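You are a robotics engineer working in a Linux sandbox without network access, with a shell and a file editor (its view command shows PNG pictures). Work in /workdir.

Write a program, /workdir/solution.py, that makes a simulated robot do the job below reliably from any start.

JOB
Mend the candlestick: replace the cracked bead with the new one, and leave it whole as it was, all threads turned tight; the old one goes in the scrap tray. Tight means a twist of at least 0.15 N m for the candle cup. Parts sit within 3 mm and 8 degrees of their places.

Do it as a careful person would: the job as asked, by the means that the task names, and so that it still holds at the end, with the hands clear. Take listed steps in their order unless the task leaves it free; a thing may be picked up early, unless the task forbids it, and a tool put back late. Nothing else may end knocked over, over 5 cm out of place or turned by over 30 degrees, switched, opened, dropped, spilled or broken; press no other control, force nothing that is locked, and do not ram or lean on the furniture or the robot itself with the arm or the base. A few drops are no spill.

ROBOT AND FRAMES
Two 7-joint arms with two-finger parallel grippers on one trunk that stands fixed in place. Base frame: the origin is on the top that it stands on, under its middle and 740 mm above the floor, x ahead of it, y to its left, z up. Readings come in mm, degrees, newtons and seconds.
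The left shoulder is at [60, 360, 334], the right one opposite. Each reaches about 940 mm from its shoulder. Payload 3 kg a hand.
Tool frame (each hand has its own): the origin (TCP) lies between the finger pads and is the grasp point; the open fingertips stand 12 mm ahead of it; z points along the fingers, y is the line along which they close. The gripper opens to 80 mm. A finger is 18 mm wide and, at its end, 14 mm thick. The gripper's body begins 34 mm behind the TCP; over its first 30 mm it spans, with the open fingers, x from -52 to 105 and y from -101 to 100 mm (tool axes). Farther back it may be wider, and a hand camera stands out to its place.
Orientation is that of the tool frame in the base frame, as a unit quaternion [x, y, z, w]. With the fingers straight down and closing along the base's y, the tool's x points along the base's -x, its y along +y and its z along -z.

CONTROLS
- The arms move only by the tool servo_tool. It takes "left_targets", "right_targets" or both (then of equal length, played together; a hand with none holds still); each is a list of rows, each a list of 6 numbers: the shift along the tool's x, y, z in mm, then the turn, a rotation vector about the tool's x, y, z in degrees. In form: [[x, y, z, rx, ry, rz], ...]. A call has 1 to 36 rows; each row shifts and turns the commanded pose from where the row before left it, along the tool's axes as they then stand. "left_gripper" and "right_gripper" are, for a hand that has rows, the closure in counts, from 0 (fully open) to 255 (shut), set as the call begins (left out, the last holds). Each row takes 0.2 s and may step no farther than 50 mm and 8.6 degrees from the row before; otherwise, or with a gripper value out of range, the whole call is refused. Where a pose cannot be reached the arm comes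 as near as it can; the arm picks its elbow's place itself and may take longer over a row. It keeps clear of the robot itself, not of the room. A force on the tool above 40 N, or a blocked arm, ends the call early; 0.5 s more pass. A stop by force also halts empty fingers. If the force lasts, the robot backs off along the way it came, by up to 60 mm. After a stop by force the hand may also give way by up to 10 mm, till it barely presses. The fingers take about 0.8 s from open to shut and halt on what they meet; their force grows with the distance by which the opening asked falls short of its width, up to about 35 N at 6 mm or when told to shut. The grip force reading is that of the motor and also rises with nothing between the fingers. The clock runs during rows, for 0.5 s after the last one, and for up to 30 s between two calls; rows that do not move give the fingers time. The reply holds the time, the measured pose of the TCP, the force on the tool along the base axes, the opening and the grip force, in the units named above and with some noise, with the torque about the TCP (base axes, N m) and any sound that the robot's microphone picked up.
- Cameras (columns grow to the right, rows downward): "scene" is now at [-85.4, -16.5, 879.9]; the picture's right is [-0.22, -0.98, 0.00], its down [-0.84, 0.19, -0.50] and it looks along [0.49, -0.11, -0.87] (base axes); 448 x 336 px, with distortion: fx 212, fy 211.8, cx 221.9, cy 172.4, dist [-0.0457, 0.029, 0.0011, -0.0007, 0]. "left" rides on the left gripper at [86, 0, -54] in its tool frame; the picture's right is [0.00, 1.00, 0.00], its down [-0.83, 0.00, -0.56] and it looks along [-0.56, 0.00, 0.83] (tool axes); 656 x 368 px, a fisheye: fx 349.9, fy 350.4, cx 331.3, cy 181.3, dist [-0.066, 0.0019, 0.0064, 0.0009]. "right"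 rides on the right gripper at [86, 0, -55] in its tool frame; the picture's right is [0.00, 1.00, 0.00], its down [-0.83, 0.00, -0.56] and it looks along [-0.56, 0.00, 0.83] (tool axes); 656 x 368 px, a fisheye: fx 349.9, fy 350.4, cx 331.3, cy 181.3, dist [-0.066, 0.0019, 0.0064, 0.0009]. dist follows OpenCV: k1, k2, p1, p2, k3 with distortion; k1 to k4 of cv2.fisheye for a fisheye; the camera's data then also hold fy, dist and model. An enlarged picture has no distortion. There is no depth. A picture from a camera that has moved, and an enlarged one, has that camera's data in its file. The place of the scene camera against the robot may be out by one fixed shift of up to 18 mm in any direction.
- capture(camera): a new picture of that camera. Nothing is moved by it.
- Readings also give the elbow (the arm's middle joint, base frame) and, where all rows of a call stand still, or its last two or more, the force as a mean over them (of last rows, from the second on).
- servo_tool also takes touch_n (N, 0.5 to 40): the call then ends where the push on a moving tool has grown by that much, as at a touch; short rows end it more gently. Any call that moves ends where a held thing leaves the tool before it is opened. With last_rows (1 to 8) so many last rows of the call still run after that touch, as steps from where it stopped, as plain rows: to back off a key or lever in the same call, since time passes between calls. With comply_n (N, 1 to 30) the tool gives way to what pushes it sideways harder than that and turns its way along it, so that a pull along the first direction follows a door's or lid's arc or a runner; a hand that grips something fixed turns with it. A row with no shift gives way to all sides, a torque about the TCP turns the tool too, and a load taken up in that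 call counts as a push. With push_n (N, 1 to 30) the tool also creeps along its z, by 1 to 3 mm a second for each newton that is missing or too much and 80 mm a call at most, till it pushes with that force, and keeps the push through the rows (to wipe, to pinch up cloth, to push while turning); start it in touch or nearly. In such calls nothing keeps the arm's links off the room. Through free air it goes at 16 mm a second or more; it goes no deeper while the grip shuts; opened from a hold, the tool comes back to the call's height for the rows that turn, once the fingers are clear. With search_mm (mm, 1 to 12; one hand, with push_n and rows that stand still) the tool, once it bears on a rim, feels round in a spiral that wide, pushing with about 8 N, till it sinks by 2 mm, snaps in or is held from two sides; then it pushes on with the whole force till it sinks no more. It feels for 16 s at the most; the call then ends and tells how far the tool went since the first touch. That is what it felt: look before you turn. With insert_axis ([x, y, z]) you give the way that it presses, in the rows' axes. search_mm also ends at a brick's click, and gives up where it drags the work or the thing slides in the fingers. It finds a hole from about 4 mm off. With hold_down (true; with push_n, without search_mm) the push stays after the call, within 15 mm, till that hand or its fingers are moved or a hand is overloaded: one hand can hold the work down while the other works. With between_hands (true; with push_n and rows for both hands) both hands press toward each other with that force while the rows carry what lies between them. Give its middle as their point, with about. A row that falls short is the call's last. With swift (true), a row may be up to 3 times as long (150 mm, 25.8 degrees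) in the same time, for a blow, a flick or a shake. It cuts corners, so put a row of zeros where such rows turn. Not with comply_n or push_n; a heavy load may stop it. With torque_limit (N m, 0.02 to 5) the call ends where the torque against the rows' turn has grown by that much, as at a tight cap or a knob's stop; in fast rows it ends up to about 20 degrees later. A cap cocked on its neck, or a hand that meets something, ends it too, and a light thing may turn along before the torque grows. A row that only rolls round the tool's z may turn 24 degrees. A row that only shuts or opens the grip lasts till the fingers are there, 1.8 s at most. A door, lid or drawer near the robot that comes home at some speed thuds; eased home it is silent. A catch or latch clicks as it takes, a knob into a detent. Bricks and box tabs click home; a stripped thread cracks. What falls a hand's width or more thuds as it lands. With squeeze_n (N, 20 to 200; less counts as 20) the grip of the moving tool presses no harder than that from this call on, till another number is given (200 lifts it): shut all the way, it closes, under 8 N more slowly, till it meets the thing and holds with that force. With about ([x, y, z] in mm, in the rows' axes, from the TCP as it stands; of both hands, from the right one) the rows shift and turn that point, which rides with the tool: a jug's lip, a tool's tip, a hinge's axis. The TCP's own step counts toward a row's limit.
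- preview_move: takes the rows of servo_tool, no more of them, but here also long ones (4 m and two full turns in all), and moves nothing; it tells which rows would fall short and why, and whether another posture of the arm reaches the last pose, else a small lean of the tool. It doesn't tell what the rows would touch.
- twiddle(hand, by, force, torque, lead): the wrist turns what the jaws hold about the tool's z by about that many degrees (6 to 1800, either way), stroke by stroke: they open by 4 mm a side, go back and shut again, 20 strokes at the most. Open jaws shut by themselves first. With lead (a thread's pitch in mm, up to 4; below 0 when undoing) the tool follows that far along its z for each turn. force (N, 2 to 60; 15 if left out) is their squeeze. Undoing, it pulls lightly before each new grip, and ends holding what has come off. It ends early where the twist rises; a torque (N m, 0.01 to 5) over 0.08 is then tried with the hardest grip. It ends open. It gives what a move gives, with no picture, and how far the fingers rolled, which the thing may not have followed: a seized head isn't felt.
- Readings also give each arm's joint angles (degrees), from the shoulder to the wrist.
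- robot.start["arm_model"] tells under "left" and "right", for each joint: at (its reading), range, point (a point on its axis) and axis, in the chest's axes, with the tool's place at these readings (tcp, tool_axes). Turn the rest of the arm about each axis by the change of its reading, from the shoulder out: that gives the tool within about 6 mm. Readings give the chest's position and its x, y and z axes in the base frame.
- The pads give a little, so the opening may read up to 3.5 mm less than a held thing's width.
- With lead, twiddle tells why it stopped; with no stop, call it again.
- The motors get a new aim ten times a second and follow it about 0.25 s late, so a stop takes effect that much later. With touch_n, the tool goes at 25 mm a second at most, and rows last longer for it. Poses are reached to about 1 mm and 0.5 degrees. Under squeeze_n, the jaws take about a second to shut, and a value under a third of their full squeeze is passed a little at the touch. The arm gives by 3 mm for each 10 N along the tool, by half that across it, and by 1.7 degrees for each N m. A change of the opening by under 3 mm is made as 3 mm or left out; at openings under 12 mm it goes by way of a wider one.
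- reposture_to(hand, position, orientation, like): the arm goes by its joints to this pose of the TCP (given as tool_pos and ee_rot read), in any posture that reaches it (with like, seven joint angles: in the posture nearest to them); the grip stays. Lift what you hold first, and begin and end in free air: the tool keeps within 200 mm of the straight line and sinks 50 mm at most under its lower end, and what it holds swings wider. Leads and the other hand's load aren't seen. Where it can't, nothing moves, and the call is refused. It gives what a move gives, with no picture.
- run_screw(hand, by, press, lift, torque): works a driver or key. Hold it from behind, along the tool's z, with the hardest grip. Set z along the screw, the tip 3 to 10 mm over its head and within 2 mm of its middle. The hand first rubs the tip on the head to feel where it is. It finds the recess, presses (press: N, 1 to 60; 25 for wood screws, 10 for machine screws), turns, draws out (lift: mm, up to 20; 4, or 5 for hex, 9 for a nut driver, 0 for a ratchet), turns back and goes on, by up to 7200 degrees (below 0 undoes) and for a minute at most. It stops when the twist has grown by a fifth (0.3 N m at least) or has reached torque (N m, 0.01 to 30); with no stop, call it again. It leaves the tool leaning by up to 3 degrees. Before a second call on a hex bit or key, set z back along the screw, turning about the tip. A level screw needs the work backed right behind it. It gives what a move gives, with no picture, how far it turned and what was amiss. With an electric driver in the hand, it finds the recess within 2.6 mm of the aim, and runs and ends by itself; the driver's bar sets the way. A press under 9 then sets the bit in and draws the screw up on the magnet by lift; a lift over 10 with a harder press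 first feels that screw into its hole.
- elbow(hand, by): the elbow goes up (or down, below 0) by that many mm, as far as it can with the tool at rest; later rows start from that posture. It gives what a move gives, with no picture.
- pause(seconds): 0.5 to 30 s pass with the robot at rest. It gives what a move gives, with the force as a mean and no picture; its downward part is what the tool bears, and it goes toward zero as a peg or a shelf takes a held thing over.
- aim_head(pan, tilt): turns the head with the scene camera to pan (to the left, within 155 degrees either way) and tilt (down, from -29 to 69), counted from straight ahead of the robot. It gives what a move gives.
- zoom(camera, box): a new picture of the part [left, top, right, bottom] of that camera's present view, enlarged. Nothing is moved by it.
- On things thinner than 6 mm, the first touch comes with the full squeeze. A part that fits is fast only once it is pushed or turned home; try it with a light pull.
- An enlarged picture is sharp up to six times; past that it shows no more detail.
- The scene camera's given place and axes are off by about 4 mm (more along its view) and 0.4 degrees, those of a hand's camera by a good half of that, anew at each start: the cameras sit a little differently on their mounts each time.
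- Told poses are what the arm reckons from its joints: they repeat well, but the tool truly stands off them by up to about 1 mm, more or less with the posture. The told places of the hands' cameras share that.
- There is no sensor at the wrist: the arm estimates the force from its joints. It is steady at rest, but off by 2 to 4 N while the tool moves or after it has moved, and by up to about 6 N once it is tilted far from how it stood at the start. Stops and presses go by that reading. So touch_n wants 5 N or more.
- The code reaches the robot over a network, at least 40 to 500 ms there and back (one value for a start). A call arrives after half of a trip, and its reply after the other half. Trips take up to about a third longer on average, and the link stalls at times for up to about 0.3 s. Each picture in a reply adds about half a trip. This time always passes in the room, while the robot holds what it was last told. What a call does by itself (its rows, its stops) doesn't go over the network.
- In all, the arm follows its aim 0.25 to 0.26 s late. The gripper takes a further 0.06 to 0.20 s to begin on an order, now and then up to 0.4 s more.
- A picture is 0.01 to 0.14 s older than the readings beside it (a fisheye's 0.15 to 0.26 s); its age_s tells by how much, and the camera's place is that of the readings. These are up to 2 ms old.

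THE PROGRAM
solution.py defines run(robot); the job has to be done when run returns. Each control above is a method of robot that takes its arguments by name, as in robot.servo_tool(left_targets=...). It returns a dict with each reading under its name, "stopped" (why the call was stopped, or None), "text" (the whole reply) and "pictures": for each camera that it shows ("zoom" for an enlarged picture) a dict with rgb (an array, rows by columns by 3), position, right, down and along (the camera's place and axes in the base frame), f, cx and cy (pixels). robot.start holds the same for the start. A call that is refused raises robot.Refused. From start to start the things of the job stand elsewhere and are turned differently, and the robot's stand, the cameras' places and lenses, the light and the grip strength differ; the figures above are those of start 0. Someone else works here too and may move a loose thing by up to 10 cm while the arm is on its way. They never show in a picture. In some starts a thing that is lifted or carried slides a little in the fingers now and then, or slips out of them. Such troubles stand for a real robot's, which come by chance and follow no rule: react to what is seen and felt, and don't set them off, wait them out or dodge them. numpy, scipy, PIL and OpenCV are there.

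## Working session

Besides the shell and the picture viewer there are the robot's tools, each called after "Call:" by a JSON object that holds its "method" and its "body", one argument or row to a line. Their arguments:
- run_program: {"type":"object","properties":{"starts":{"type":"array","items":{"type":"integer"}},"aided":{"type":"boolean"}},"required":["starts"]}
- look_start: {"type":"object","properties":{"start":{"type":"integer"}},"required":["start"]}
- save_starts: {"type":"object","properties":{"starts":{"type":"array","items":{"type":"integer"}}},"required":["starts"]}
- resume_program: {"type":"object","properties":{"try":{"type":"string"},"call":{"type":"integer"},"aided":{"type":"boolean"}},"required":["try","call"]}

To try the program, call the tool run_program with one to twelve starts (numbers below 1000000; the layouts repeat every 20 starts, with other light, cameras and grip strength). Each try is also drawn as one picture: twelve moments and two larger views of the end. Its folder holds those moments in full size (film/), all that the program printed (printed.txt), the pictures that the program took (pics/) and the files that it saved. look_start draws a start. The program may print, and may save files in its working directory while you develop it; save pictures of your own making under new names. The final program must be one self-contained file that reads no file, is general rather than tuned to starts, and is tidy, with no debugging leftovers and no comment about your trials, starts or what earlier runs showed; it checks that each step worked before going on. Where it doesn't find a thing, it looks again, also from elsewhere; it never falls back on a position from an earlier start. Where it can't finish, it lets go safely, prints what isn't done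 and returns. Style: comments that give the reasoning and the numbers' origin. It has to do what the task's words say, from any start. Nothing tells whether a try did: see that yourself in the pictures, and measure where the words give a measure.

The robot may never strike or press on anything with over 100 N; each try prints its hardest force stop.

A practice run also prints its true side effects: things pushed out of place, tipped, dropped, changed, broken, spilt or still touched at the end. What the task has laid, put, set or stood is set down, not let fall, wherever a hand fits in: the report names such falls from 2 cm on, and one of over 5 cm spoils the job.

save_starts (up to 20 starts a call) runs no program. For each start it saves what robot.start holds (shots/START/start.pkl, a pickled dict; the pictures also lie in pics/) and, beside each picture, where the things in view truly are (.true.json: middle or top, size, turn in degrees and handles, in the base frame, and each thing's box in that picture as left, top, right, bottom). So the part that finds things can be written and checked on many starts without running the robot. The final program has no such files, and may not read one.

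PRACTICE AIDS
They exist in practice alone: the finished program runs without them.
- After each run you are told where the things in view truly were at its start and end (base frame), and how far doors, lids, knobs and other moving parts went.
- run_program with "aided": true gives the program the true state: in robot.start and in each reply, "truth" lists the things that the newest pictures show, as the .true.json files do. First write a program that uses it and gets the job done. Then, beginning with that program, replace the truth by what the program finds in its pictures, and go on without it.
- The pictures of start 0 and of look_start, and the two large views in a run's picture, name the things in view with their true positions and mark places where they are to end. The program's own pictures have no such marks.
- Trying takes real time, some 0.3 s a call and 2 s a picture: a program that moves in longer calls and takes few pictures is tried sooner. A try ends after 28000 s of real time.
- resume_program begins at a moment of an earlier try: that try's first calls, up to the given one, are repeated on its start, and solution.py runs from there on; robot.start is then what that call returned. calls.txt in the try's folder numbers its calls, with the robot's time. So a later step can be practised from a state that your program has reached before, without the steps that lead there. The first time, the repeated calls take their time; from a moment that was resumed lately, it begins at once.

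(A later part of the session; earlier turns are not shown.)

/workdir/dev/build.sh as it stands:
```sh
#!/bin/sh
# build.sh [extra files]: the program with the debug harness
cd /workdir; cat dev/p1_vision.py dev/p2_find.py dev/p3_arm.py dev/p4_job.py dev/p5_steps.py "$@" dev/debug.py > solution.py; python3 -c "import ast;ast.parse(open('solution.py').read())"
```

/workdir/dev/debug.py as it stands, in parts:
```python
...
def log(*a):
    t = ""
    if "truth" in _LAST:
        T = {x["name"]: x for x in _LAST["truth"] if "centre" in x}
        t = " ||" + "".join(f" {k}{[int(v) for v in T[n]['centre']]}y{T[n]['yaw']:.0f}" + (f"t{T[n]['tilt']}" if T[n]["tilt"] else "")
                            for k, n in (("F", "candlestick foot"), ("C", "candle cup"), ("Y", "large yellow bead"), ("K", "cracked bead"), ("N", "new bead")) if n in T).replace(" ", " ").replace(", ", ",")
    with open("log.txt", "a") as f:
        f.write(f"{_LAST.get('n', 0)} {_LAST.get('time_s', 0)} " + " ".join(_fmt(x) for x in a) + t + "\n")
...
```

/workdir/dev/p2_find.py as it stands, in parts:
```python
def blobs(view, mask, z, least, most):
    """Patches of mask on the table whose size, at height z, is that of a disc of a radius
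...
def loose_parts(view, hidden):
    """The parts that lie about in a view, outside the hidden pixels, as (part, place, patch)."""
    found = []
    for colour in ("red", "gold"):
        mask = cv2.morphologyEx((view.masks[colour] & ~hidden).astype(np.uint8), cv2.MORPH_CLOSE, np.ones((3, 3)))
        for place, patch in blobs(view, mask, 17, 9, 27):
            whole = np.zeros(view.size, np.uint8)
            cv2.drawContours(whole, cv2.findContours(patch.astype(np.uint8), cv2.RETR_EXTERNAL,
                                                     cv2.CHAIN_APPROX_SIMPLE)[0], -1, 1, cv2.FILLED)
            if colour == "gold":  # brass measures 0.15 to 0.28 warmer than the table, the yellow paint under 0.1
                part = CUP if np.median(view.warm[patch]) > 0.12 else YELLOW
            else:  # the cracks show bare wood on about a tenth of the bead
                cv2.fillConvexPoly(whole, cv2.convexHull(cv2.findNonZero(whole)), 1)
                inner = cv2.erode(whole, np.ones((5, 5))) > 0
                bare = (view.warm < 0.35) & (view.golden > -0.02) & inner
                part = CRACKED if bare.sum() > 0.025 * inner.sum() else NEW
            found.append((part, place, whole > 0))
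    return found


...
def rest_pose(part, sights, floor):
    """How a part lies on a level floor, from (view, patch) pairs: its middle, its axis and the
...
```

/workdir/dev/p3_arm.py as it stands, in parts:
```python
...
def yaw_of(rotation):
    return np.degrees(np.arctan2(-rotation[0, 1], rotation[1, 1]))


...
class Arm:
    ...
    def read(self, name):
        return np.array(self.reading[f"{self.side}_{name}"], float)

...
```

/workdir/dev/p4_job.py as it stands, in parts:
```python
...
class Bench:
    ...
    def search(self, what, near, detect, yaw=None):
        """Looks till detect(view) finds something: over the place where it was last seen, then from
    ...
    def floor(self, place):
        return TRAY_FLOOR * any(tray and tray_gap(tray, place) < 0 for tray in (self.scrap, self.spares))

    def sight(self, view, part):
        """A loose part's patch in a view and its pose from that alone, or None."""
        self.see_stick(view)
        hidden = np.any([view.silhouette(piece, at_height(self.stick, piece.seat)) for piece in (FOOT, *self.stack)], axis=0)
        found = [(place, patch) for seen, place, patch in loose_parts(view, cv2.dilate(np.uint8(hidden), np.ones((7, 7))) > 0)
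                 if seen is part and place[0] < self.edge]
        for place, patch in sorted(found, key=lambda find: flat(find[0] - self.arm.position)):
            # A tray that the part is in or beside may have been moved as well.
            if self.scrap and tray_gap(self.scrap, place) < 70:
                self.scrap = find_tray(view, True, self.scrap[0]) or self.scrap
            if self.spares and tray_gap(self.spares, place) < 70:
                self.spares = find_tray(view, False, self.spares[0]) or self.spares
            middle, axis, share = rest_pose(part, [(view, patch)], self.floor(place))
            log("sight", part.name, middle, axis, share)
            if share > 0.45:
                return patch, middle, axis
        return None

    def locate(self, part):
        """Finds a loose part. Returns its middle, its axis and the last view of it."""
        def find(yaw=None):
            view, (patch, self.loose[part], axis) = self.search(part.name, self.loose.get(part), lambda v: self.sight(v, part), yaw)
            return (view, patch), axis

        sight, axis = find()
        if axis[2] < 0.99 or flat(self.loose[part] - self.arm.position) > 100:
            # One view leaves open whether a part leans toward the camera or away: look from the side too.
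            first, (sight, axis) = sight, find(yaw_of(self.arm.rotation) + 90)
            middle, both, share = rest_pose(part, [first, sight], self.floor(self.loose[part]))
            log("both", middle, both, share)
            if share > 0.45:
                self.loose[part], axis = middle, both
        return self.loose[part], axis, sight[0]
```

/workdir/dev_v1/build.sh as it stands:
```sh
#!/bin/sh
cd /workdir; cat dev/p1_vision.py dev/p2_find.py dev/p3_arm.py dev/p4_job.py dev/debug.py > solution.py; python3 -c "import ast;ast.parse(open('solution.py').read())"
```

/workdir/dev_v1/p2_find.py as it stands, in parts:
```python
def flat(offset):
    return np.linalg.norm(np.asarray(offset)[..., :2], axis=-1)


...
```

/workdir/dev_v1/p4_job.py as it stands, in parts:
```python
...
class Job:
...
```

View /tmp/s.png

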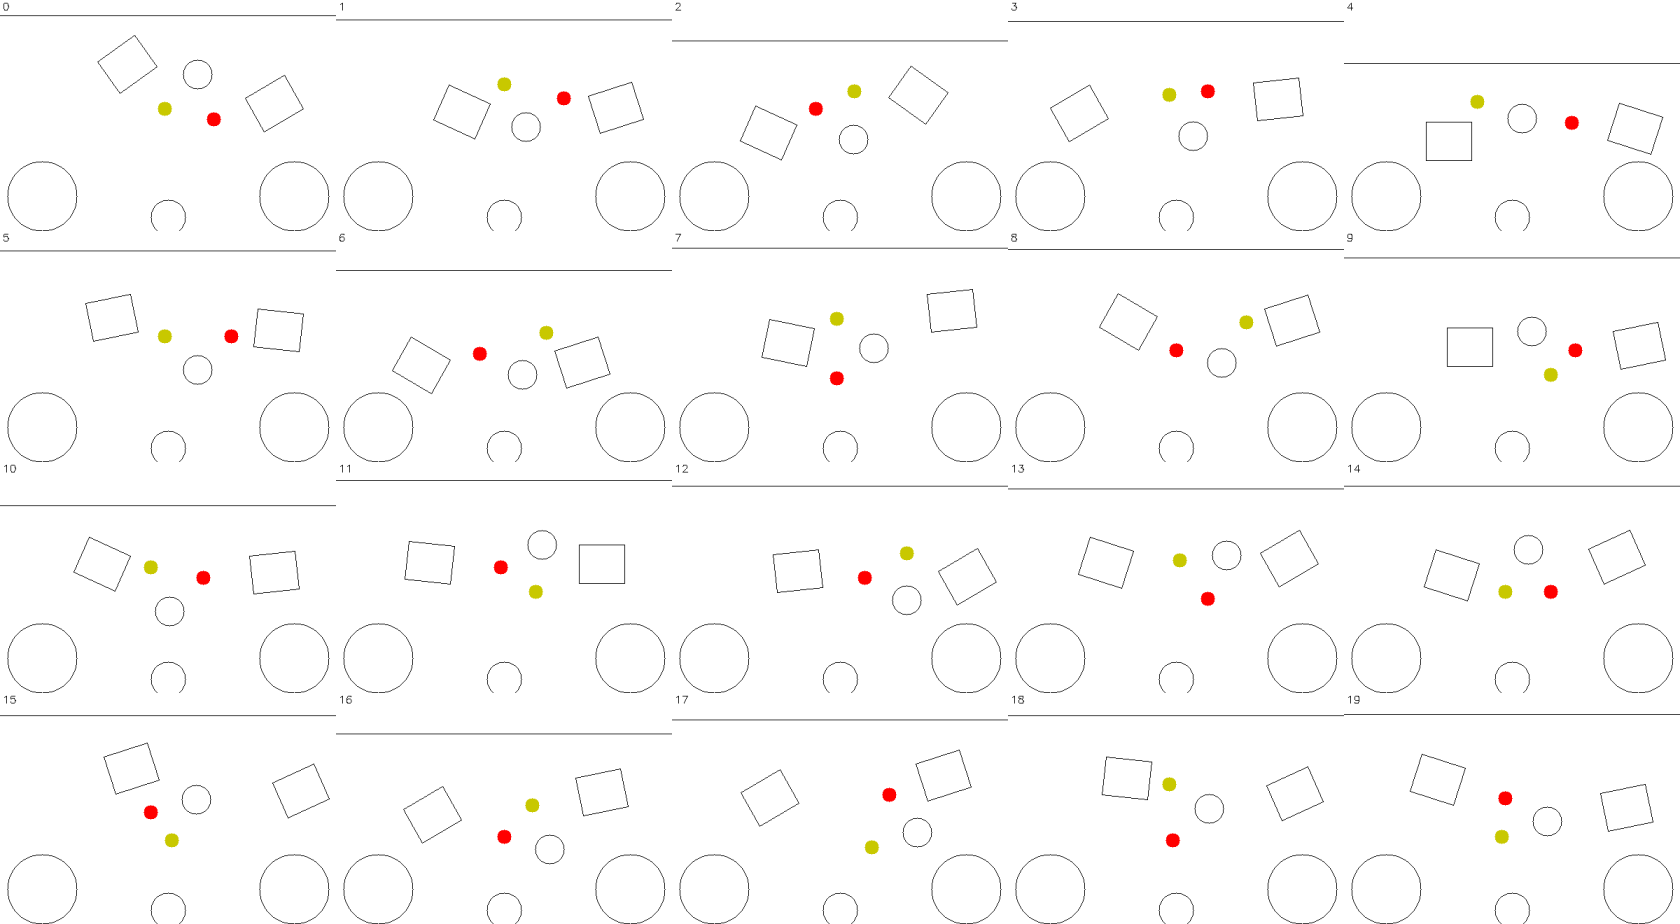

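```bash
cd /workdir && python3 - <<'EOF'
s=open('dev/p2_find.py').read()
s=s.replace('''        for place, patch in blobs(view, mask, 17, 9, 27):
''','''        for place, patch in blobs(view, mask, 17, 9, 27):
            if patch[[0, -1]].any() or patch[:, [0, -1]].any():  # cut off by the picture's border
                continue
''')
open('dev/p2_find.py','w').write(s)
s=open('dev/p4_job.py').read()
s=s.replace('''                return patch, middle, axis
''','''                return patch, (middle, axis, share)
''')
a=s.index("        def find(yaw=None):")
s=s[:a]+'''        def find(yaw=None):
            view, (patch, pose) = self.search(part.name, self.loose.get(part), lambda view: self.sight(view, part), yaw)
            self.loose[part] = pose[0]
            return (view, patch), pose

        sight, pose = find()
        if pose[1][2] < 0.99 or flat(pose[0] - self.arm.position) > 100:
            # One view leaves open whether a part leans toward the camera or away: look from the side too.
            first, (sight, pose) = sight, find(yaw_of(self.arm.rotation) + 90)
            both = rest_pose(part, [first, sight], self.floor(pose[0]))
            log("both", both)
            if both[2] > pose[2] - 0.1:  # else it has moved in between
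                pose = both
        return pose[0], pose[1], sight[0]
'''
open('dev/p4_job.py','w').write(s)
EOF
sh dev/build.sh
```

```text
(no output)
```

Call:
{"method": "run_program", "body": {
  "starts": [1,3,12,17],
  "aided": true
}}

```text
start 1: the program ran to its end; ended at 463 s after 383 calls; force stops 0; side effects: none; picture: runs/013_start1/film.png
truly, at the start (base frame, mm): candlestick foot middle [257.0, -63.0, 70.0], turned 81.0 degrees; large teal bead middle [257.0, -63.0, 41.0], turned 81.0 degrees; new bead middle [301.0, -309.0, 20.0], turned 109.0 degrees; candle cup middle [257.0, -63.0, 149.0], turned 81.0 degrees; cracked bead middle [257.0, -63.0, 90.0], turned 81.0 degrees; scrap top [290.0, 125.0, 4.0], turned 65.0 degrees; spares tray middle [301.0, -309.0, 11.0], turned 109.0 degrees; scrap tray middle [290.0, 125.0, 11.0], turned 65.0 degrees
truly, at the end (base frame, mm): candlestick foot middle [260.0, -70.0, 70.0], turned 24.0 degrees; large teal bead middle [260.0, -70.0, 41.0], turned 24.0 degrees; large cream bead middle [260.0, -70.0, 66.0], turned 23.0 degrees; new bead middle [261.0, -70.0, 90.0], turned 49.0 degrees; large yellow bead middle [261.0, -70.0, 118.0], turned 26.0 degrees; candle cup middle [260.0, -70.0, 149.0], turned -62.0 degrees; cracked bead middle [301.0, 129.0, 20.0], turned 82.0 degrees; scrap top [290.0, 125.0, 4.0], turned 65.0 degrees; scrap tray middle [290.0, 125.0, 11.0], turned 65.0 degrees; spares tray middle [301.0, -309.0, 11.0], turned 109.0 degrees
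Setback: the new bead is not where it lay
Setback: the cup is not on the rod
The candlestick is mended.
cpu 7.9

start 3: the program ran to its end; ended at 747 s after 523 calls; force stops 1, the hardest at 40 N; side effects: none; picture: runs/013_start3/film.png
truly, at the start (base frame, mm): candlestick foot middle [231.0, -49.0, 70.0], turned 119.0 degrees; large teal bead middle [231.0, -49.0, 41.0], turned 119.0 degrees; large cream bead middle [231.0, -49.0, 66.0], turned 119.0 degrees; new bead middle [323.0, -297.0, 20.0], turned 97.0 degrees; candle cup middle [231.0, -49.0, 149.0], turned 119.0 degrees; cracked bead middle [231.0, -49.0, 90.0], turned 119.0 degrees; scrap top [289.0, 270.0, 4.0], turned 124.0 degrees; spares tray middle [323.0, -297.0, 11.0], turned 97.0 degrees
truly, at the end (base frame, mm): candlestick foot middle [247.0, -74.0, 70.0], turned 64.0 degrees; large teal bead middle [247.0, -74.0, 41.0], turned 62.0 degrees; large cream bead middle [247.0, -74.0, 66.0], turned 62.0 degrees; new bead middle [247.0, -75.0, 90.0], turned 9.0 degrees; large yellow bead middle [247.0, -75.0, 118.0], turned 53.0 degrees; candle cup middle [247.0, -74.0, 149.0], turned 133.0 degrees; cracked bead middle [290.0, 273.0, 20.0], turned -180.0 degrees; scrap top [289.0, 270.0, 4.0], turned 124.0 degrees; spares tray middle [377.0, -227.0, 11.0], turned 145.0 degrees
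Setback: the cup slipped from the fingers
The candlestick is mended.
cpu 14.7

start 12: the program ran to its end; ended at 566 s after 1082 calls; force stops 0; side effects: none; picture: runs/013_start12/film.png
truly, at the start (base frame, mm): candlestick foot middle [225.0, -190.0, 70.0], turned 54.0 degrees; large teal bead middle [225.0, -190.0, 41.0], turned 54.0 degrees; large cream bead middle [225.0, -190.0, 66.0], turned 54.0 degrees; new bead middle [288.0, -355.0, 20.0], turned 114.0 degrees; large yellow bead middle [225.0, -190.0, 118.0], turned 54.0 degrees; candle cup middle [225.0, -190.0, 149.0], turned 54.0 degrees; cracked bead middle [225.0, -190.0, 90.0], turned 54.0 degrees; scrap top [306.0, 132.0, 4.0], turned 96.0 degrees; spares tray middle [288.0, -355.0, 11.0], turned 114.0 degrees
truly, at the end (base frame, mm): candlestick foot middle [225.0, -190.0, 70.0], turned 54.0 degrees; large teal bead middle [225.0, -190.0, 41.0], turned 54.0 degrees; large cream bead middle [225.0, -190.0, 66.0], turned 54.0 degrees; new bead middle [288.0, -355.0, 20.0], turned 114.0 degrees; large yellow bead middle [225.0, -190.0, 118.0], turned 54.0 degrees; candle cup middle [225.0, -190.0, 149.0], turned 54.0 degrees; cracked bead middle [225.0, -190.0, 90.0], turned 54.0 degrees; scrap top [306.0, 132.0, 4.0], turned 96.0 degrees; spares tray middle [288.0, -355.0, 11.0], turned 114.0 degrees; scrap tray middle [306.0, 132.0, 11.0], turned 96.0 degrees
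Setback: the hand has no room to turn the cup
Setback: the hand has no room to turn the cup
Setback: the hand has no room to turn the cup
Setback: the hand has no room to turn the cup
Setback: the hand has no room to turn the cup
Setback: the hand has no room to turn the cup
Setback: the hand has no room to turn the cup
Setback: the hand has no room to turn the cup
Setback: the hand has no room to turn the cup
Setback: the hand has no room to turn the cup
Setback: the hand has no room to turn the cup
Setback: the hand has no room to turn the cup
Setback: the hand has no room to turn the cup
Setback: the hand has no room to turn the cup
Setback: the hand has no room to turn the cup
Setback: the hand has no room to turn the cup
Setback: the hand has no room to turn the cup
Setback: the hand has no room to turn the cup
Setback: the hand has no room to turn the cup
Setback: the hand has no room to turn the cup
Setback: the hand has no room to turn the cup
Stopped, since too much has gone wrong. Not done: the new bead is not on the rod; the cracked bead is not in the scrap tray; the cup is not tight.
cpu 5.7

start 17: the program ran to its end; ended at 509 s after 1084 calls; force stops 0; side effects: none; picture: runs/013_start17/film.png
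truly, at the start (base frame, mm): candlestick foot middle [222.0, -221.0, 70.0], turned 136.0 degrees; large teal bead middle [222.0, -221.0, 41.0], turned 136.0 degrees; large cream bead middle [222.0, -221.0, 66.0], turned 136.0 degrees; new bead middle [391.0, -300.0, 20.0], turned 112.0 degrees; large yellow bead middle [222.0, -221.0, 118.0], turned 136.0 degrees; candle cup middle [222.0, -221.0, 149.0], turned 136.0 degrees; cracked bead middle [222.0, -221.0, 90.0], turned 136.0 degrees; scrap top [326.0, 195.0, 4.0], turned 119.0 degrees; spares tray middle [391.0, -300.0, 11.0], turned 112.0 degrees
truly, at the end (base frame, mm): candlestick foot middle [222.0, -221.0, 70.0], turned 136.0 degrees; large teal bead middle [222.0, -221.0, 41.0], turned 136.0 degrees; large cream bead middle [222.0, -221.0, 66.0], turned 136.0 degrees; new bead middle [391.0, -300.0, 20.0], turned 112.0 degrees; large yellow bead middle [222.0, -221.0, 118.0], turned 136.0 degrees; candle cup middle [222.0, -221.0, 149.0], turned 136.0 degrees; cracked bead middle [222.0, -221.0, 90.0], turned 136.0 degrees; scrap top [326.0, 195.0, 4.0], turned 119.0 degrees; spares tray middle [391.0, -300.0, 11.0], turned 112.0 degrees
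Setback: the hand has no room to turn the cup
Setback: the hand has no room to turn the cup
Setback: the hand has no room to turn the cup
Setback: the hand has no room to turn the cup
Setback: the hand has no room to turn the cup
Setback: the hand has no room to turn the cup
Setback: the hand has no room to turn the cup
Setback: the hand has no room to turn the cup
Setback: the hand has no room to turn the cup
Setback: the hand has no room to turn the cup
Setback: the hand has no room to turn the cup
Setback: the hand has no room to turn the cup
Setback: the hand has no room to turn the cup
Setback: the hand has no room to turn the cup
Setback: the hand has no room to turn the cup
Setback: the hand has no room to turn the cup
Setback: the hand has no room to turn the cup
Setback: the hand has no room to turn the cup
Setback: the hand has no room to turn the cup
Setback: the hand has no room to turn the cup
Setback: the hand has no room to turn the cup
Stopped, since too much has gone wrong. Not done: the new bead is not on the rod; the cracked bead is not in the scrap tray; the cup is not tight.
cpu 5.8
```

```bash
cd /workdir; cut -c1-260 runs/013_start1/log.txt | grep -v " clasp \| plan " | sed 's/ N\[301,-309,20\]y109//' | cut -c1-235
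```

```text
2 0 survey 564.00 [253.88 -68.29 0.00] [[300.00 120.00 0.00] 66] [[312.00 -320.00 0.00] 108] [307.80 -317.96 20.00] || F[257,-63,70]y81 C[257,-63,149]y81 Y[257,-63,118]y81 K[257,-63,90]y81
16 15.3 mount [1.00 1.26 1.26 -0.01 0.21 0.19 -2.77 0.52] [0.69 0.73 0.78 0.52 0.69 0.74 0.72 0.80] || F[257,-63,70]y81 C[257,-63,149]y81 Y[257,-63,118]y81 K[257,-63,90]y81
21 19.7 off_centre 0.13 0.39 || F[257,-63,70]y81 C[257,-63,149]y81 Y[257,-63,118]y81 K[257,-63,90]y81
25 22.1 on_rod cup [-0.01 -0.03 148.65] 0.74 || F[257,-63,70]y81 C[257,-63,149]y81 Y[257,-63,118]y81 K[257,-63,90]y81
30 25.5 on_rod cup [-0.01 -0.03 149.11] 0.76 || F[257,-63,70]y81 C[257,-63,149]y81 Y[257,-63,118]y81 K[257,-63,90]y81
38 39.1 on_rod cup [-0.05 -0.06 149.81] 0.80 || F[257,-62,70]y84 C[257,-62,150]y-9 Y[257,-62,118]y84 K[257,-62,90]y84
46 51.1 on_rod cup [0.01 -0.05 150.62] 0.77 || F[256,-61,70]y84 C[256,-61,150]y-99 Y[256,-61,118]y84 K[256,-61,90]y84
51 60.3 on_rod cup [-0.04 -0.05 151.46] 0.77 || F[257,-62,70]y84 C[257,-62,151]y170 Y[257,-62,118]y85 K[257,-62,90]y84
59 72.3 on_rod cup [-0.05 -0.07 151.94] 0.77 || F[256,-62,70]y84 C[256,-62,152]y80 Y[256,-62,118]y85 K[256,-62,90]y84
67 84.3 on_rod cup [-0.02 -0.05 152.75] 0.80 || F[257,-61,70]y85 C[257,-61,153]y-11 Y[257,-61,118]y85 K[257,-61,90]y85
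75 96.1 on_rod cup [0.01 -0.04 153.27] 0.81 || F[256,-61,70]y87 C[256,-61,153]y-101 Y[256,-61,118]y87 K[256,-61,90]y87
81 106.1 on_rod cup [-0.06 -0.08 154.23] 0.80 || F[255,-61,70]y88 C[255,-61,154]y169 Y[255,-61,118]y88 K[255,-61,90]y88
87 115.5 pull 0.70 || F[255,-61,70]y88 C[255,-61,156]y79 Y[255,-61,119]y88 K[255,-61,91]y88
91 120.5 on_rod cup [-0.05 -0.07 155.02] 0.77 || F[255,-61,70]y88 C[255,-61,155]y79 Y[255,-61,118]y88 K[255,-61,90]y88
97 130.4 pull 2.80 || F[255,-61,70]y88 C[255,-61,158]y-11 Y[255,-61,118]y88 K[255,-61,90]y88
99 132.0 held cup [[0.01 -0.09 12.24] [-0.16 0.19] 0.51] [[0.78 -0.12 11.82] [1.49 0.27] 0.63] || F[255,-61,70]y88 C[254,-60,183]y-11 Y[255,-61,118]y88 K[255,-61,90]y88
102 135.1 held cup [[0.78 -0.10 11.91] [1.49 0.27] 0.62] [[0.84 -0.11 11.87] [1.69 0.11] 0.63] || F[255,-61,70]y88 C[319,-181,63]y-11t2 Y[255,-61,118]y88 K[255,-61,90]y88
103 138.5 lowered [0.96 0.14 0.86] || F[255,-61,70]y88 C[321,-180,19]y-11t2 Y[255,-61,118]y88 K[255,-61,90]y88
108 142.7 sight cup [320.66 -179.74 18.96] [0.00 0.00 1.00] 0.98 || F[255,-61,70]y88 C[321,-180,19]y-11 Y[255,-61,118]y88 K[255,-61,90]y88
121 156.0 held yellow bead [[0.54 -0.13 0.07] [0.06 0.25] 0.86] [[0.62 -0.15 -0.01] [0.39 0.70] 0.85] || F[255,-61,70]y88 C[321,-180,19]y-11 Y[254,-61,174]y92t1 K[255,-61,90]y88
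124 159.2 held yellow bead [[0.55 -0.09 0.14] [0.06 0.24] 0.90] [[0.73 -0.12 0.00] [0.29 0.66] 0.90] || F[255,-61,70]y88 C[321,-180,19]y-11 Y[381,-10,57]y108t1 K[255,-61,90]y88
125 162.7 lowered [0.05 0.37 0.52] || F[255,-61,70]y88 C[321,-180,19]y-11 Y[380,-9,12]y108 K[255,-61,90]y88
130 167.1 sight yellow bead [379.96 -9.40 11.99] [0.00 0.00 1.00] 1.00 || F[255,-61,70]y88 C[321,-180,19]y-11 Y[380,-9,12]y108 K[255,-61,90]y88
143 181.9 held cracked bead [[-0.44 -0.13 2.58] [44.12 -0.25] 0.81] [[-0.95 -0.17 2.99] [44.12 -0.25] 0.81] || F[255,-61,70]y88 C[321,-180,19]y-11 Y[380,-9,12]y108 K[255,-60,177]y91
150 188.6 held cracked bead [[-0.44 -0.19 2.57] [44.12 -0.24] 0.79] [[-0.36 -0.19 2.52] [44.12 -0.24] 0.76] || F[255,-61,70]y88 C[321,-180,19]y-11 Y[380,-9,12]y108 K[297,128,67]y82t15
151 192.0 lowered [-0.23 -0.08 0.41] || F[255,-61,70]y88 C[321,-180,19]y-11 Y[380,-9,12]y108 K[295,128,22]y82t15
156 196.8 sight cracked bead [300.14 129.37 19.98] [0.00 0.00 1.00] 0.83 || F[255,-61,70]y88 C[321,-180,19]y-11 Y[380,-9,12]y108 K[301,129,20]y82
159 200.4 sight new bead [301.34 -309.40 20.01] [0.00 0.00 1.00] 1.00 || F[255,-61,70]y88 C[321,-180,19]y-11 Y[380,-9,12]y108 K[301,129,20]y82
162 202.6 pick new bead [301.41 -309.01 18.95] [0.00 0.00 1.00] 0.89 || F[255,-61,70]y88 C[321,-180,19]y-11 Y[380,-9,12]y108 K[301,129,20]y82
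164 206.5 pick new bead [301.12 -308.99 19.62] [0.00 0.00 1.00] 0.29 || F[255,-61,70]y88 C[321,-180,19]y-11 Y[380,-9,12]y108 K[301,129,20]y82
164 206.5 SETBACK the new bead is not where it lay || F[255,-61,70]y88 C[321,-180,19]y-11 Y[380,-9,12]y108 K[301,129,20]y82
173 216.8 sight new bead [301.45 -309.25 20.00] [0.00 0.00 1.00] 1.00 || F[255,-61,70]y88 C[321,-180,19]y-11 Y[380,-9,12]y108 K[301,129,20]y82
176 218.6 pick new bead [300.89 -308.92 19.56] [0.00 0.00 1.00] 0.99 || F[255,-61,70]y88 C[321,-180,19]y-11 Y[380,-9,12]y108 K[301,129,20]y82
178 222.6 pick new bead [300.71 -308.97 20.01] [0.00 0.00 1.00] 0.47 || F[255,-61,70]y88 C[321,-180,19]y-11 Y[380,-9,12]y108 K[301,129,20]y82
185 231.2 held new bead [[0.80 -0.07 6.08] [0.44 0.19] 0.71] [[1.06 -0.09 5.91] [0.44 0.19] 0.73] || F[255,-61,70]y88 C[321,-180,19]y-11 Y[380,-9,12]y108 K[301,129,20]y82 N[256,-60,189]y113t1
188 232.4 held new bead [[0.80 -0.07 6.07] [0.44 0.20] 0.75] [[1.04 -0.11 5.90] [0.44 0.20] 0.78] || F[255,-61,70]y88 C[321,-180,19]y-11 Y[380,-9,12]y108 K[301,129,20]y82 N[255,-60,162]y113
190 238.4 thread [-0.16 0.12 100.83] 101.43 None || F[255,-61,70]y88 C[321,-180,19]y-11 Y[380,-9,12]y108 K[301,129,20]y82 N[255,-60,100]y113
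195 241.2 on_rod new bead [-0.19 -0.13 91.16] 0.92 || F[255,-61,70]y88 C[321,-180,19]y-11 Y[380,-9,12]y108 K[301,129,20]y82 N[256,-60,90]y114
198 243.0 sight yellow bead [379.36 -9.01 11.99] [0.00 0.00 1.00] 1.00 || F[255,-61,70]y88 C[321,-180,19]y-11 Y[380,-9,12]y108 K[301,129,20]y82 N[256,-60,90]y114
201 244.7 pick yellow bead [379.80 -9.26 11.98] [0.00 0.00 1.00] 1.00 || F[255,-61,70]y88 C[321,-180,19]y-11 Y[380,-9,12]y108 K[301,129,20]y82 N[256,-60,90]y114
203 248.4 pick yellow bead [379.80 -9.44 12.51] [0.00 0.00 1.00] 0.70 || F[255,-61,70]y88 C[321,-180,19]y-11 Y[380,-9,12]y108 K[301,129,20]y82 N[256,-60,90]y114
210 256.5 held yellow bead [[1.10 -0.12 0.04] [0.30 -0.13] 0.80] [[0.79 -0.14 0.26] [0.08 0.18] 0.82] || F[255,-61,70]y88 C[321,-180,19]y-11 Y[254,-62,194]y92t1 K[301,129,20]y82 N[256,-60,90]y114
213 257.9 held yellow bead [[1.10 -0.17 0.09] [0.29 -0.14] 0.85] [[0.64 -0.15 0.43] [0.23 -0.11] 0.85] || F[255,-61,70]y88 C[321,-180,19]y-11 Y[256,-60,157]y91 K[301,129,20]y82 N[256,-60,90]y114
216 263.9 thread [0.04 -1.41 118.81] 118.00 stopped in row 16 (left hand): the force on the tool changed by as muc || F[255,-61,70]y88 C[321,-180,19]y-11 Y[254,-61,118]y92 K[301,129,20]y82 N[256,-61,90]y114
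221 266.6 on_rod yellow bead [-0.41 0.34 117.96] 0.93 || F[255,-61,70]y88 C[321,-180,19]y-11 Y[255,-60,118]y92 K[301,129,20]y82 N[256,-60,90]y114
224 268.4 sight cup [320.81 -180.64 18.97] [0.00 0.00 1.00] 0.98 || F[255,-61,70]y88 C[321,-180,19]y-11 Y[255,-60,118]y92 K[301,129,20]y82 N[256,-60,90]y114
227 272.0 pick cup [321.05 -180.25 17.74] [0.00 0.00 1.00] 0.98 || F[255,-61,70]y88 C[321,-180,19]y-11 Y[255,-60,118]y92 K[301,129,20]y82 N[256,-60,90]y114
229 275.9 pick cup [320.59 -180.17 19.02] [0.00 0.00 1.00] 0.82 || F[255,-61,70]y88 C[321,-180,19]y-11 Y[255,-60,118]y92 K[301,129,20]y82 N[256,-60,90]y114
236 283.3 held cup [[-0.07 -0.16 11.57] [-0.07 -0.22] 0.57] [[0.09 -0.13 11.47] [1.17 -0.87] 0.57] || F[255,-61,70]y88 C[255,-60,183]y-12 Y[255,-60,118]y92 K[301,129,20]y82 N[256,-60,90]y114
240 286.2 held cup [[-0.07 -0.12 11.51] [-0.06 -0.22] 0.56] [[0.30 -0.09 11.31] [1.07 -0.11] 0.55] || F[255,-61,70]y88 C[254,-61,164]y47 Y[255,-60,118]y92 K[301,129,20]y82 N[256,-60,90]y114
244 291.1 thread [-0.13 -0.63 155.19] 155.30 stopped in row 6 (left hand): the force on the tool changed by as much || F[255,-61,70]y88 C[255,-61,155]y48 Y[254,-61,118]y92 K[301,129,20]y82 N[255,-61,90]y114
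247 296.4 pull 1.30 || F[255,-60,71]y88 C[254,-60,155]y138 Y[254,-60,119]y92 K[301,129,20]y82 N[255,-60,91]y114
252 299.4 on_rod cup [-0.05 -0.02 153.82] 0.75 || F[256,-61,70]y88 C[256,-61,154]y138 Y[257,-61,118]y92 K[301,129,20]y82 N[257,-60,90]y114
257 304.8 on_rod cup [-0.02 -0.08 154.22] 0.80 || F[256,-61,70]y88 C[256,-61,154]y138 Y[257,-61,118]y92 K[301,129,20]y82 N[257,-60,90]y114
265 316.9 on_rod cup [0.01 -0.12 153.37] 0.82 || F[256,-61,70]y88 C[256,-61,153]y-132 Y[257,-61,118]y92 K[301,129,20]y82 N[257,-60,90]y114
273 330.4 on_rod cup [0.00 -0.09 152.89] 0.81 || F[255,-61,70]y84 C[255,-61,153]y-43 Y[256,-61,118]y88 K[301,129,20]y82 N[256,-61,90]y110
281 342.4 on_rod cup [0.01 -0.12 152.06] 0.82 || F[255,-61,70]y84 C[255,-61,152]y47 Y[256,-61,118]y87 K[301,129,20]y82 N[256,-61,90]y109
289 354.7 on_rod cup [-0.02 -0.05 150.92] 0.79 || F[254,-59,70]y80 C[254,-59,151]y137 Y[255,-59,118]y84 K[301,129,20]y82 N[255,-59,90]y106
297 367.2 on_rod cup [-0.00 -0.12 150.37] 0.80 || F[253,-60,70]y76 C[253,-60,150]y-133 Y[254,-60,118]y80 K[301,129,20]y82 N[254,-60,90]y102
305 379.2 on_rod cup [-0.01 -0.07 149.77] 0.81 || F[253,-59,70]y76 C[253,-59,150]y-43 Y[254,-59,118]y80 K[301,129,20]y82 N[254,-59,90]y102
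313 389.7 on_rod cup [-0.01 -0.05 149.04] 0.82 || F[254,-60,70]y74 C[254,-60,149]y170 Y[255,-60,118]y78 K[301,129,20]y82 N[255,-60,90]y100
319 401.8 turned -76.88 -0.09 -0.16 [-1.10 -0.30 -0.80] stopped in row 23 (left hand): the torque grew by the amount asked; the commande || F[257,-62,70]y70 C[257,-62,149]y4 Y[258,-62,118]y73 K[301,129,20]y82 N[258,-62,90]y95
321 404.1 step -80.51 0.07 [1.70 4.10 19.30] None || F[259,-63,70]y67 C[259,-63,149]y0 Y[260,-63,118]y70 K[301,129,20]y82 N[260,-63,90]y92
322 405.1 step -84.42 0.11 [0.80 1.70 21.40] None || F[259,-63,70]y65 C[259,-63,149]y-4 Y[260,-64,118]y68 K[301,129,20]y82 N[260,-63,90]y91
323 406.1 step -88.00 0.10 [-0.30 0.30 22.10] None || F[259,-64,70]y64 C[259,-64,149]y-7 Y[260,-64,118]y67 K[301,129,20]y82 N[260,-64,90]y89
324 407.1 step -92.11 0.16 [0.10 1.40 25.20] None || F[259,-64,70]y64 C[259,-64,149]y-11 Y[260,-64,118]y67 K[301,129,20]y82 N[260,-64,90]y89
325 408.0 step -95.85 0.21 [-0.40 0.10 21.50] None || F[259,-64,70]y64 C[259,-64,149]y-14 Y[260,-64,118]y67 K[301,129,20]y82 N[260,-64,90]y89
326 409.0 step -99.98 0.30 [-1.00 -1.50 21.20] None || F[258,-64,70]y62 C[258,-64,149]y-16 Y[259,-65,118]y65 K[301,129,20]y82 N[259,-64,90]y88
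332 415.7 offset -0.08 || F[258,-64,70]y62 C[258,-64,149]y-17 Y[259,-64,118]y65 K[301,129,20]y82 N[259,-64,90]y87
333 415.7 on_rod cup [-0.03 0.09 147.58] 0.31 || F[258,-64,70]y62 C[258,-64,149]y-17 Y[259,-64,118]y65 K[301,129,20]y82 N[259,-64,90]y87
333 415.7 twist 0.30 149.04 || F[258,-64,70]y62 C[258,-64,149]y-17 Y[259,-64,118]y65 K[301,129,20]y82 N[259,-64,90]y87
336 417.9 sight cracked bead [301.13 130.41 19.96] [0.00 0.00 1.00] 0.85 || F[258,-64,70]y62 C[258,-64,149]y-17 Y[259,-64,118]y65 K[301,129,20]y82 N[259,-64,90]y87
339 420.2 on_rod cup [-0.00 0.10 147.04] 0.17 || F[258,-64,70]y62 C[258,-64,149]y-17 Y[259,-64,118]y65 K[301,129,20]y82 N[259,-64,90]y87
342 421.4 on_rod cup [0.00 0.09 146.94] 0.26 || F[258,-64,70]y62 C[258,-64,149]y-17 Y[259,-64,118]y65 K[301,129,20]y82 N[259,-64,90]y87
342 421.4 SETBACK the cup is not on the rod || F[258,-64,70]y62 C[258,-64,149]y-17 Y[259,-64,118]y65 K[301,129,20]y82 N[259,-64,90]y87
347 427.0 on_rod cup [0.01 0.03 148.84] 0.77 || F[258,-64,70]y62 C[258,-64,149]y-17 Y[259,-64,118]y65 K[301,129,20]y82 N[259,-64,90]y87
350 428.2 on_rod cup [0.01 0.01 148.95] 0.75 || F[258,-64,70]y62 C[258,-64,149]y-17 Y[259,-64,118]y65 K[301,129,20]y82 N[259,-64,90]y87
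355 433.8 on_rod cup [0.00 -0.11 149.01] 0.80 || F[258,-64,70]y62 C[258,-64,149]y-17 Y[259,-64,118]y65 K[301,129,20]y82 N[259,-64,90]y87
361 441.4 turned 68.02 -0.07 -0.04 [-2.30 0.70 0.70] stopped in row 4 (left hand): the torque grew by the amount asked; the commanded || F[259,-67,70]y42 C[259,-67,149]y-39 Y[260,-67,118]y45 K[301,129,20]y82 N[260,-67,90]y67
363 443.8 step 64.26 -0.05 [-0.60 7.80 21.80] None || F[262,-67,70]y38 C[262,-68,149]y-42 Y[262,-68,118]y41 K[301,129,20]y82 N[262,-68,90]y63
364 444.7 step 60.53 0.23 [0.10 -0.60 18.90] None || F[262,-69,70]y35 C[262,-69,149]y-46 Y[263,-69,118]y38 K[301,129,20]y82 N[263,-69,90]y60
365 445.7 step 56.88 0.28 [-0.10 0.00 21.60] None || F[262,-70,70]y33 C[262,-70,149]y-50 Y[262,-70,118]y36 K[301,129,20]y82 N[262,-70,90]y58
366 446.7 step 52.57 0.30 [-0.10 -0.60 22.30] None || F[261,-70,70]y31 C[261,-70,149]y-54 Y[262,-70,118]y34 K[301,129,20]y82 N[262,-70,90]y56
367 447.7 step 48.50 0.19 [-1.30 -3.20 21.30] None || F[261,-70,70]y28 C[261,-70,149]y-58 Y[261,-71,118]y30 K[301,129,20]y82 N[261,-71,90]y53
368 448.6 step 44.85 0.25 [-2.90 0.10 22.70] None || F[261,-69,70]y25 C[261,-69,149]y-61 Y[262,-70,118]y27 K[301,129,20]y82 N[262,-70,90]y50
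374 455.3 offset -0.02 || F[260,-70,70]y24 C[260,-70,149]y-62 Y[261,-70,118]y26 K[301,129,20]y82 N[261,-70,90]y49
375 455.3 on_rod cup [-0.08 -0.15 148.63] 0.63 || F[260,-70,70]y24 C[260,-70,149]y-62 Y[261,-70,118]y26 K[301,129,20]y82 N[261,-70,90]y49
375 455.3 twist 0.27 148.63 || F[260,-70,70]y24 C[260,-70,149]y-62 Y[261,-70,118]y26 K[301,129,20]y82 N[261,-70,90]y49
378 457.8 sight cracked bead [300.51 129.69 19.98] [0.00 0.00 1.00] 0.82 || F[260,-70,70]y24 C[260,-70,149]y-62 Y[261,-70,118]y26 K[301,129,20]y82 N[261,-70,90]y49
381 460.2 on_rod cup [0.01 0.07 148.80] 0.74 || F[260,-70,70]y24 C[260,-70,149]y-62 Y[261,-70,118]y26 K[301,129,20]y82 N[261,-70,90]y49
```

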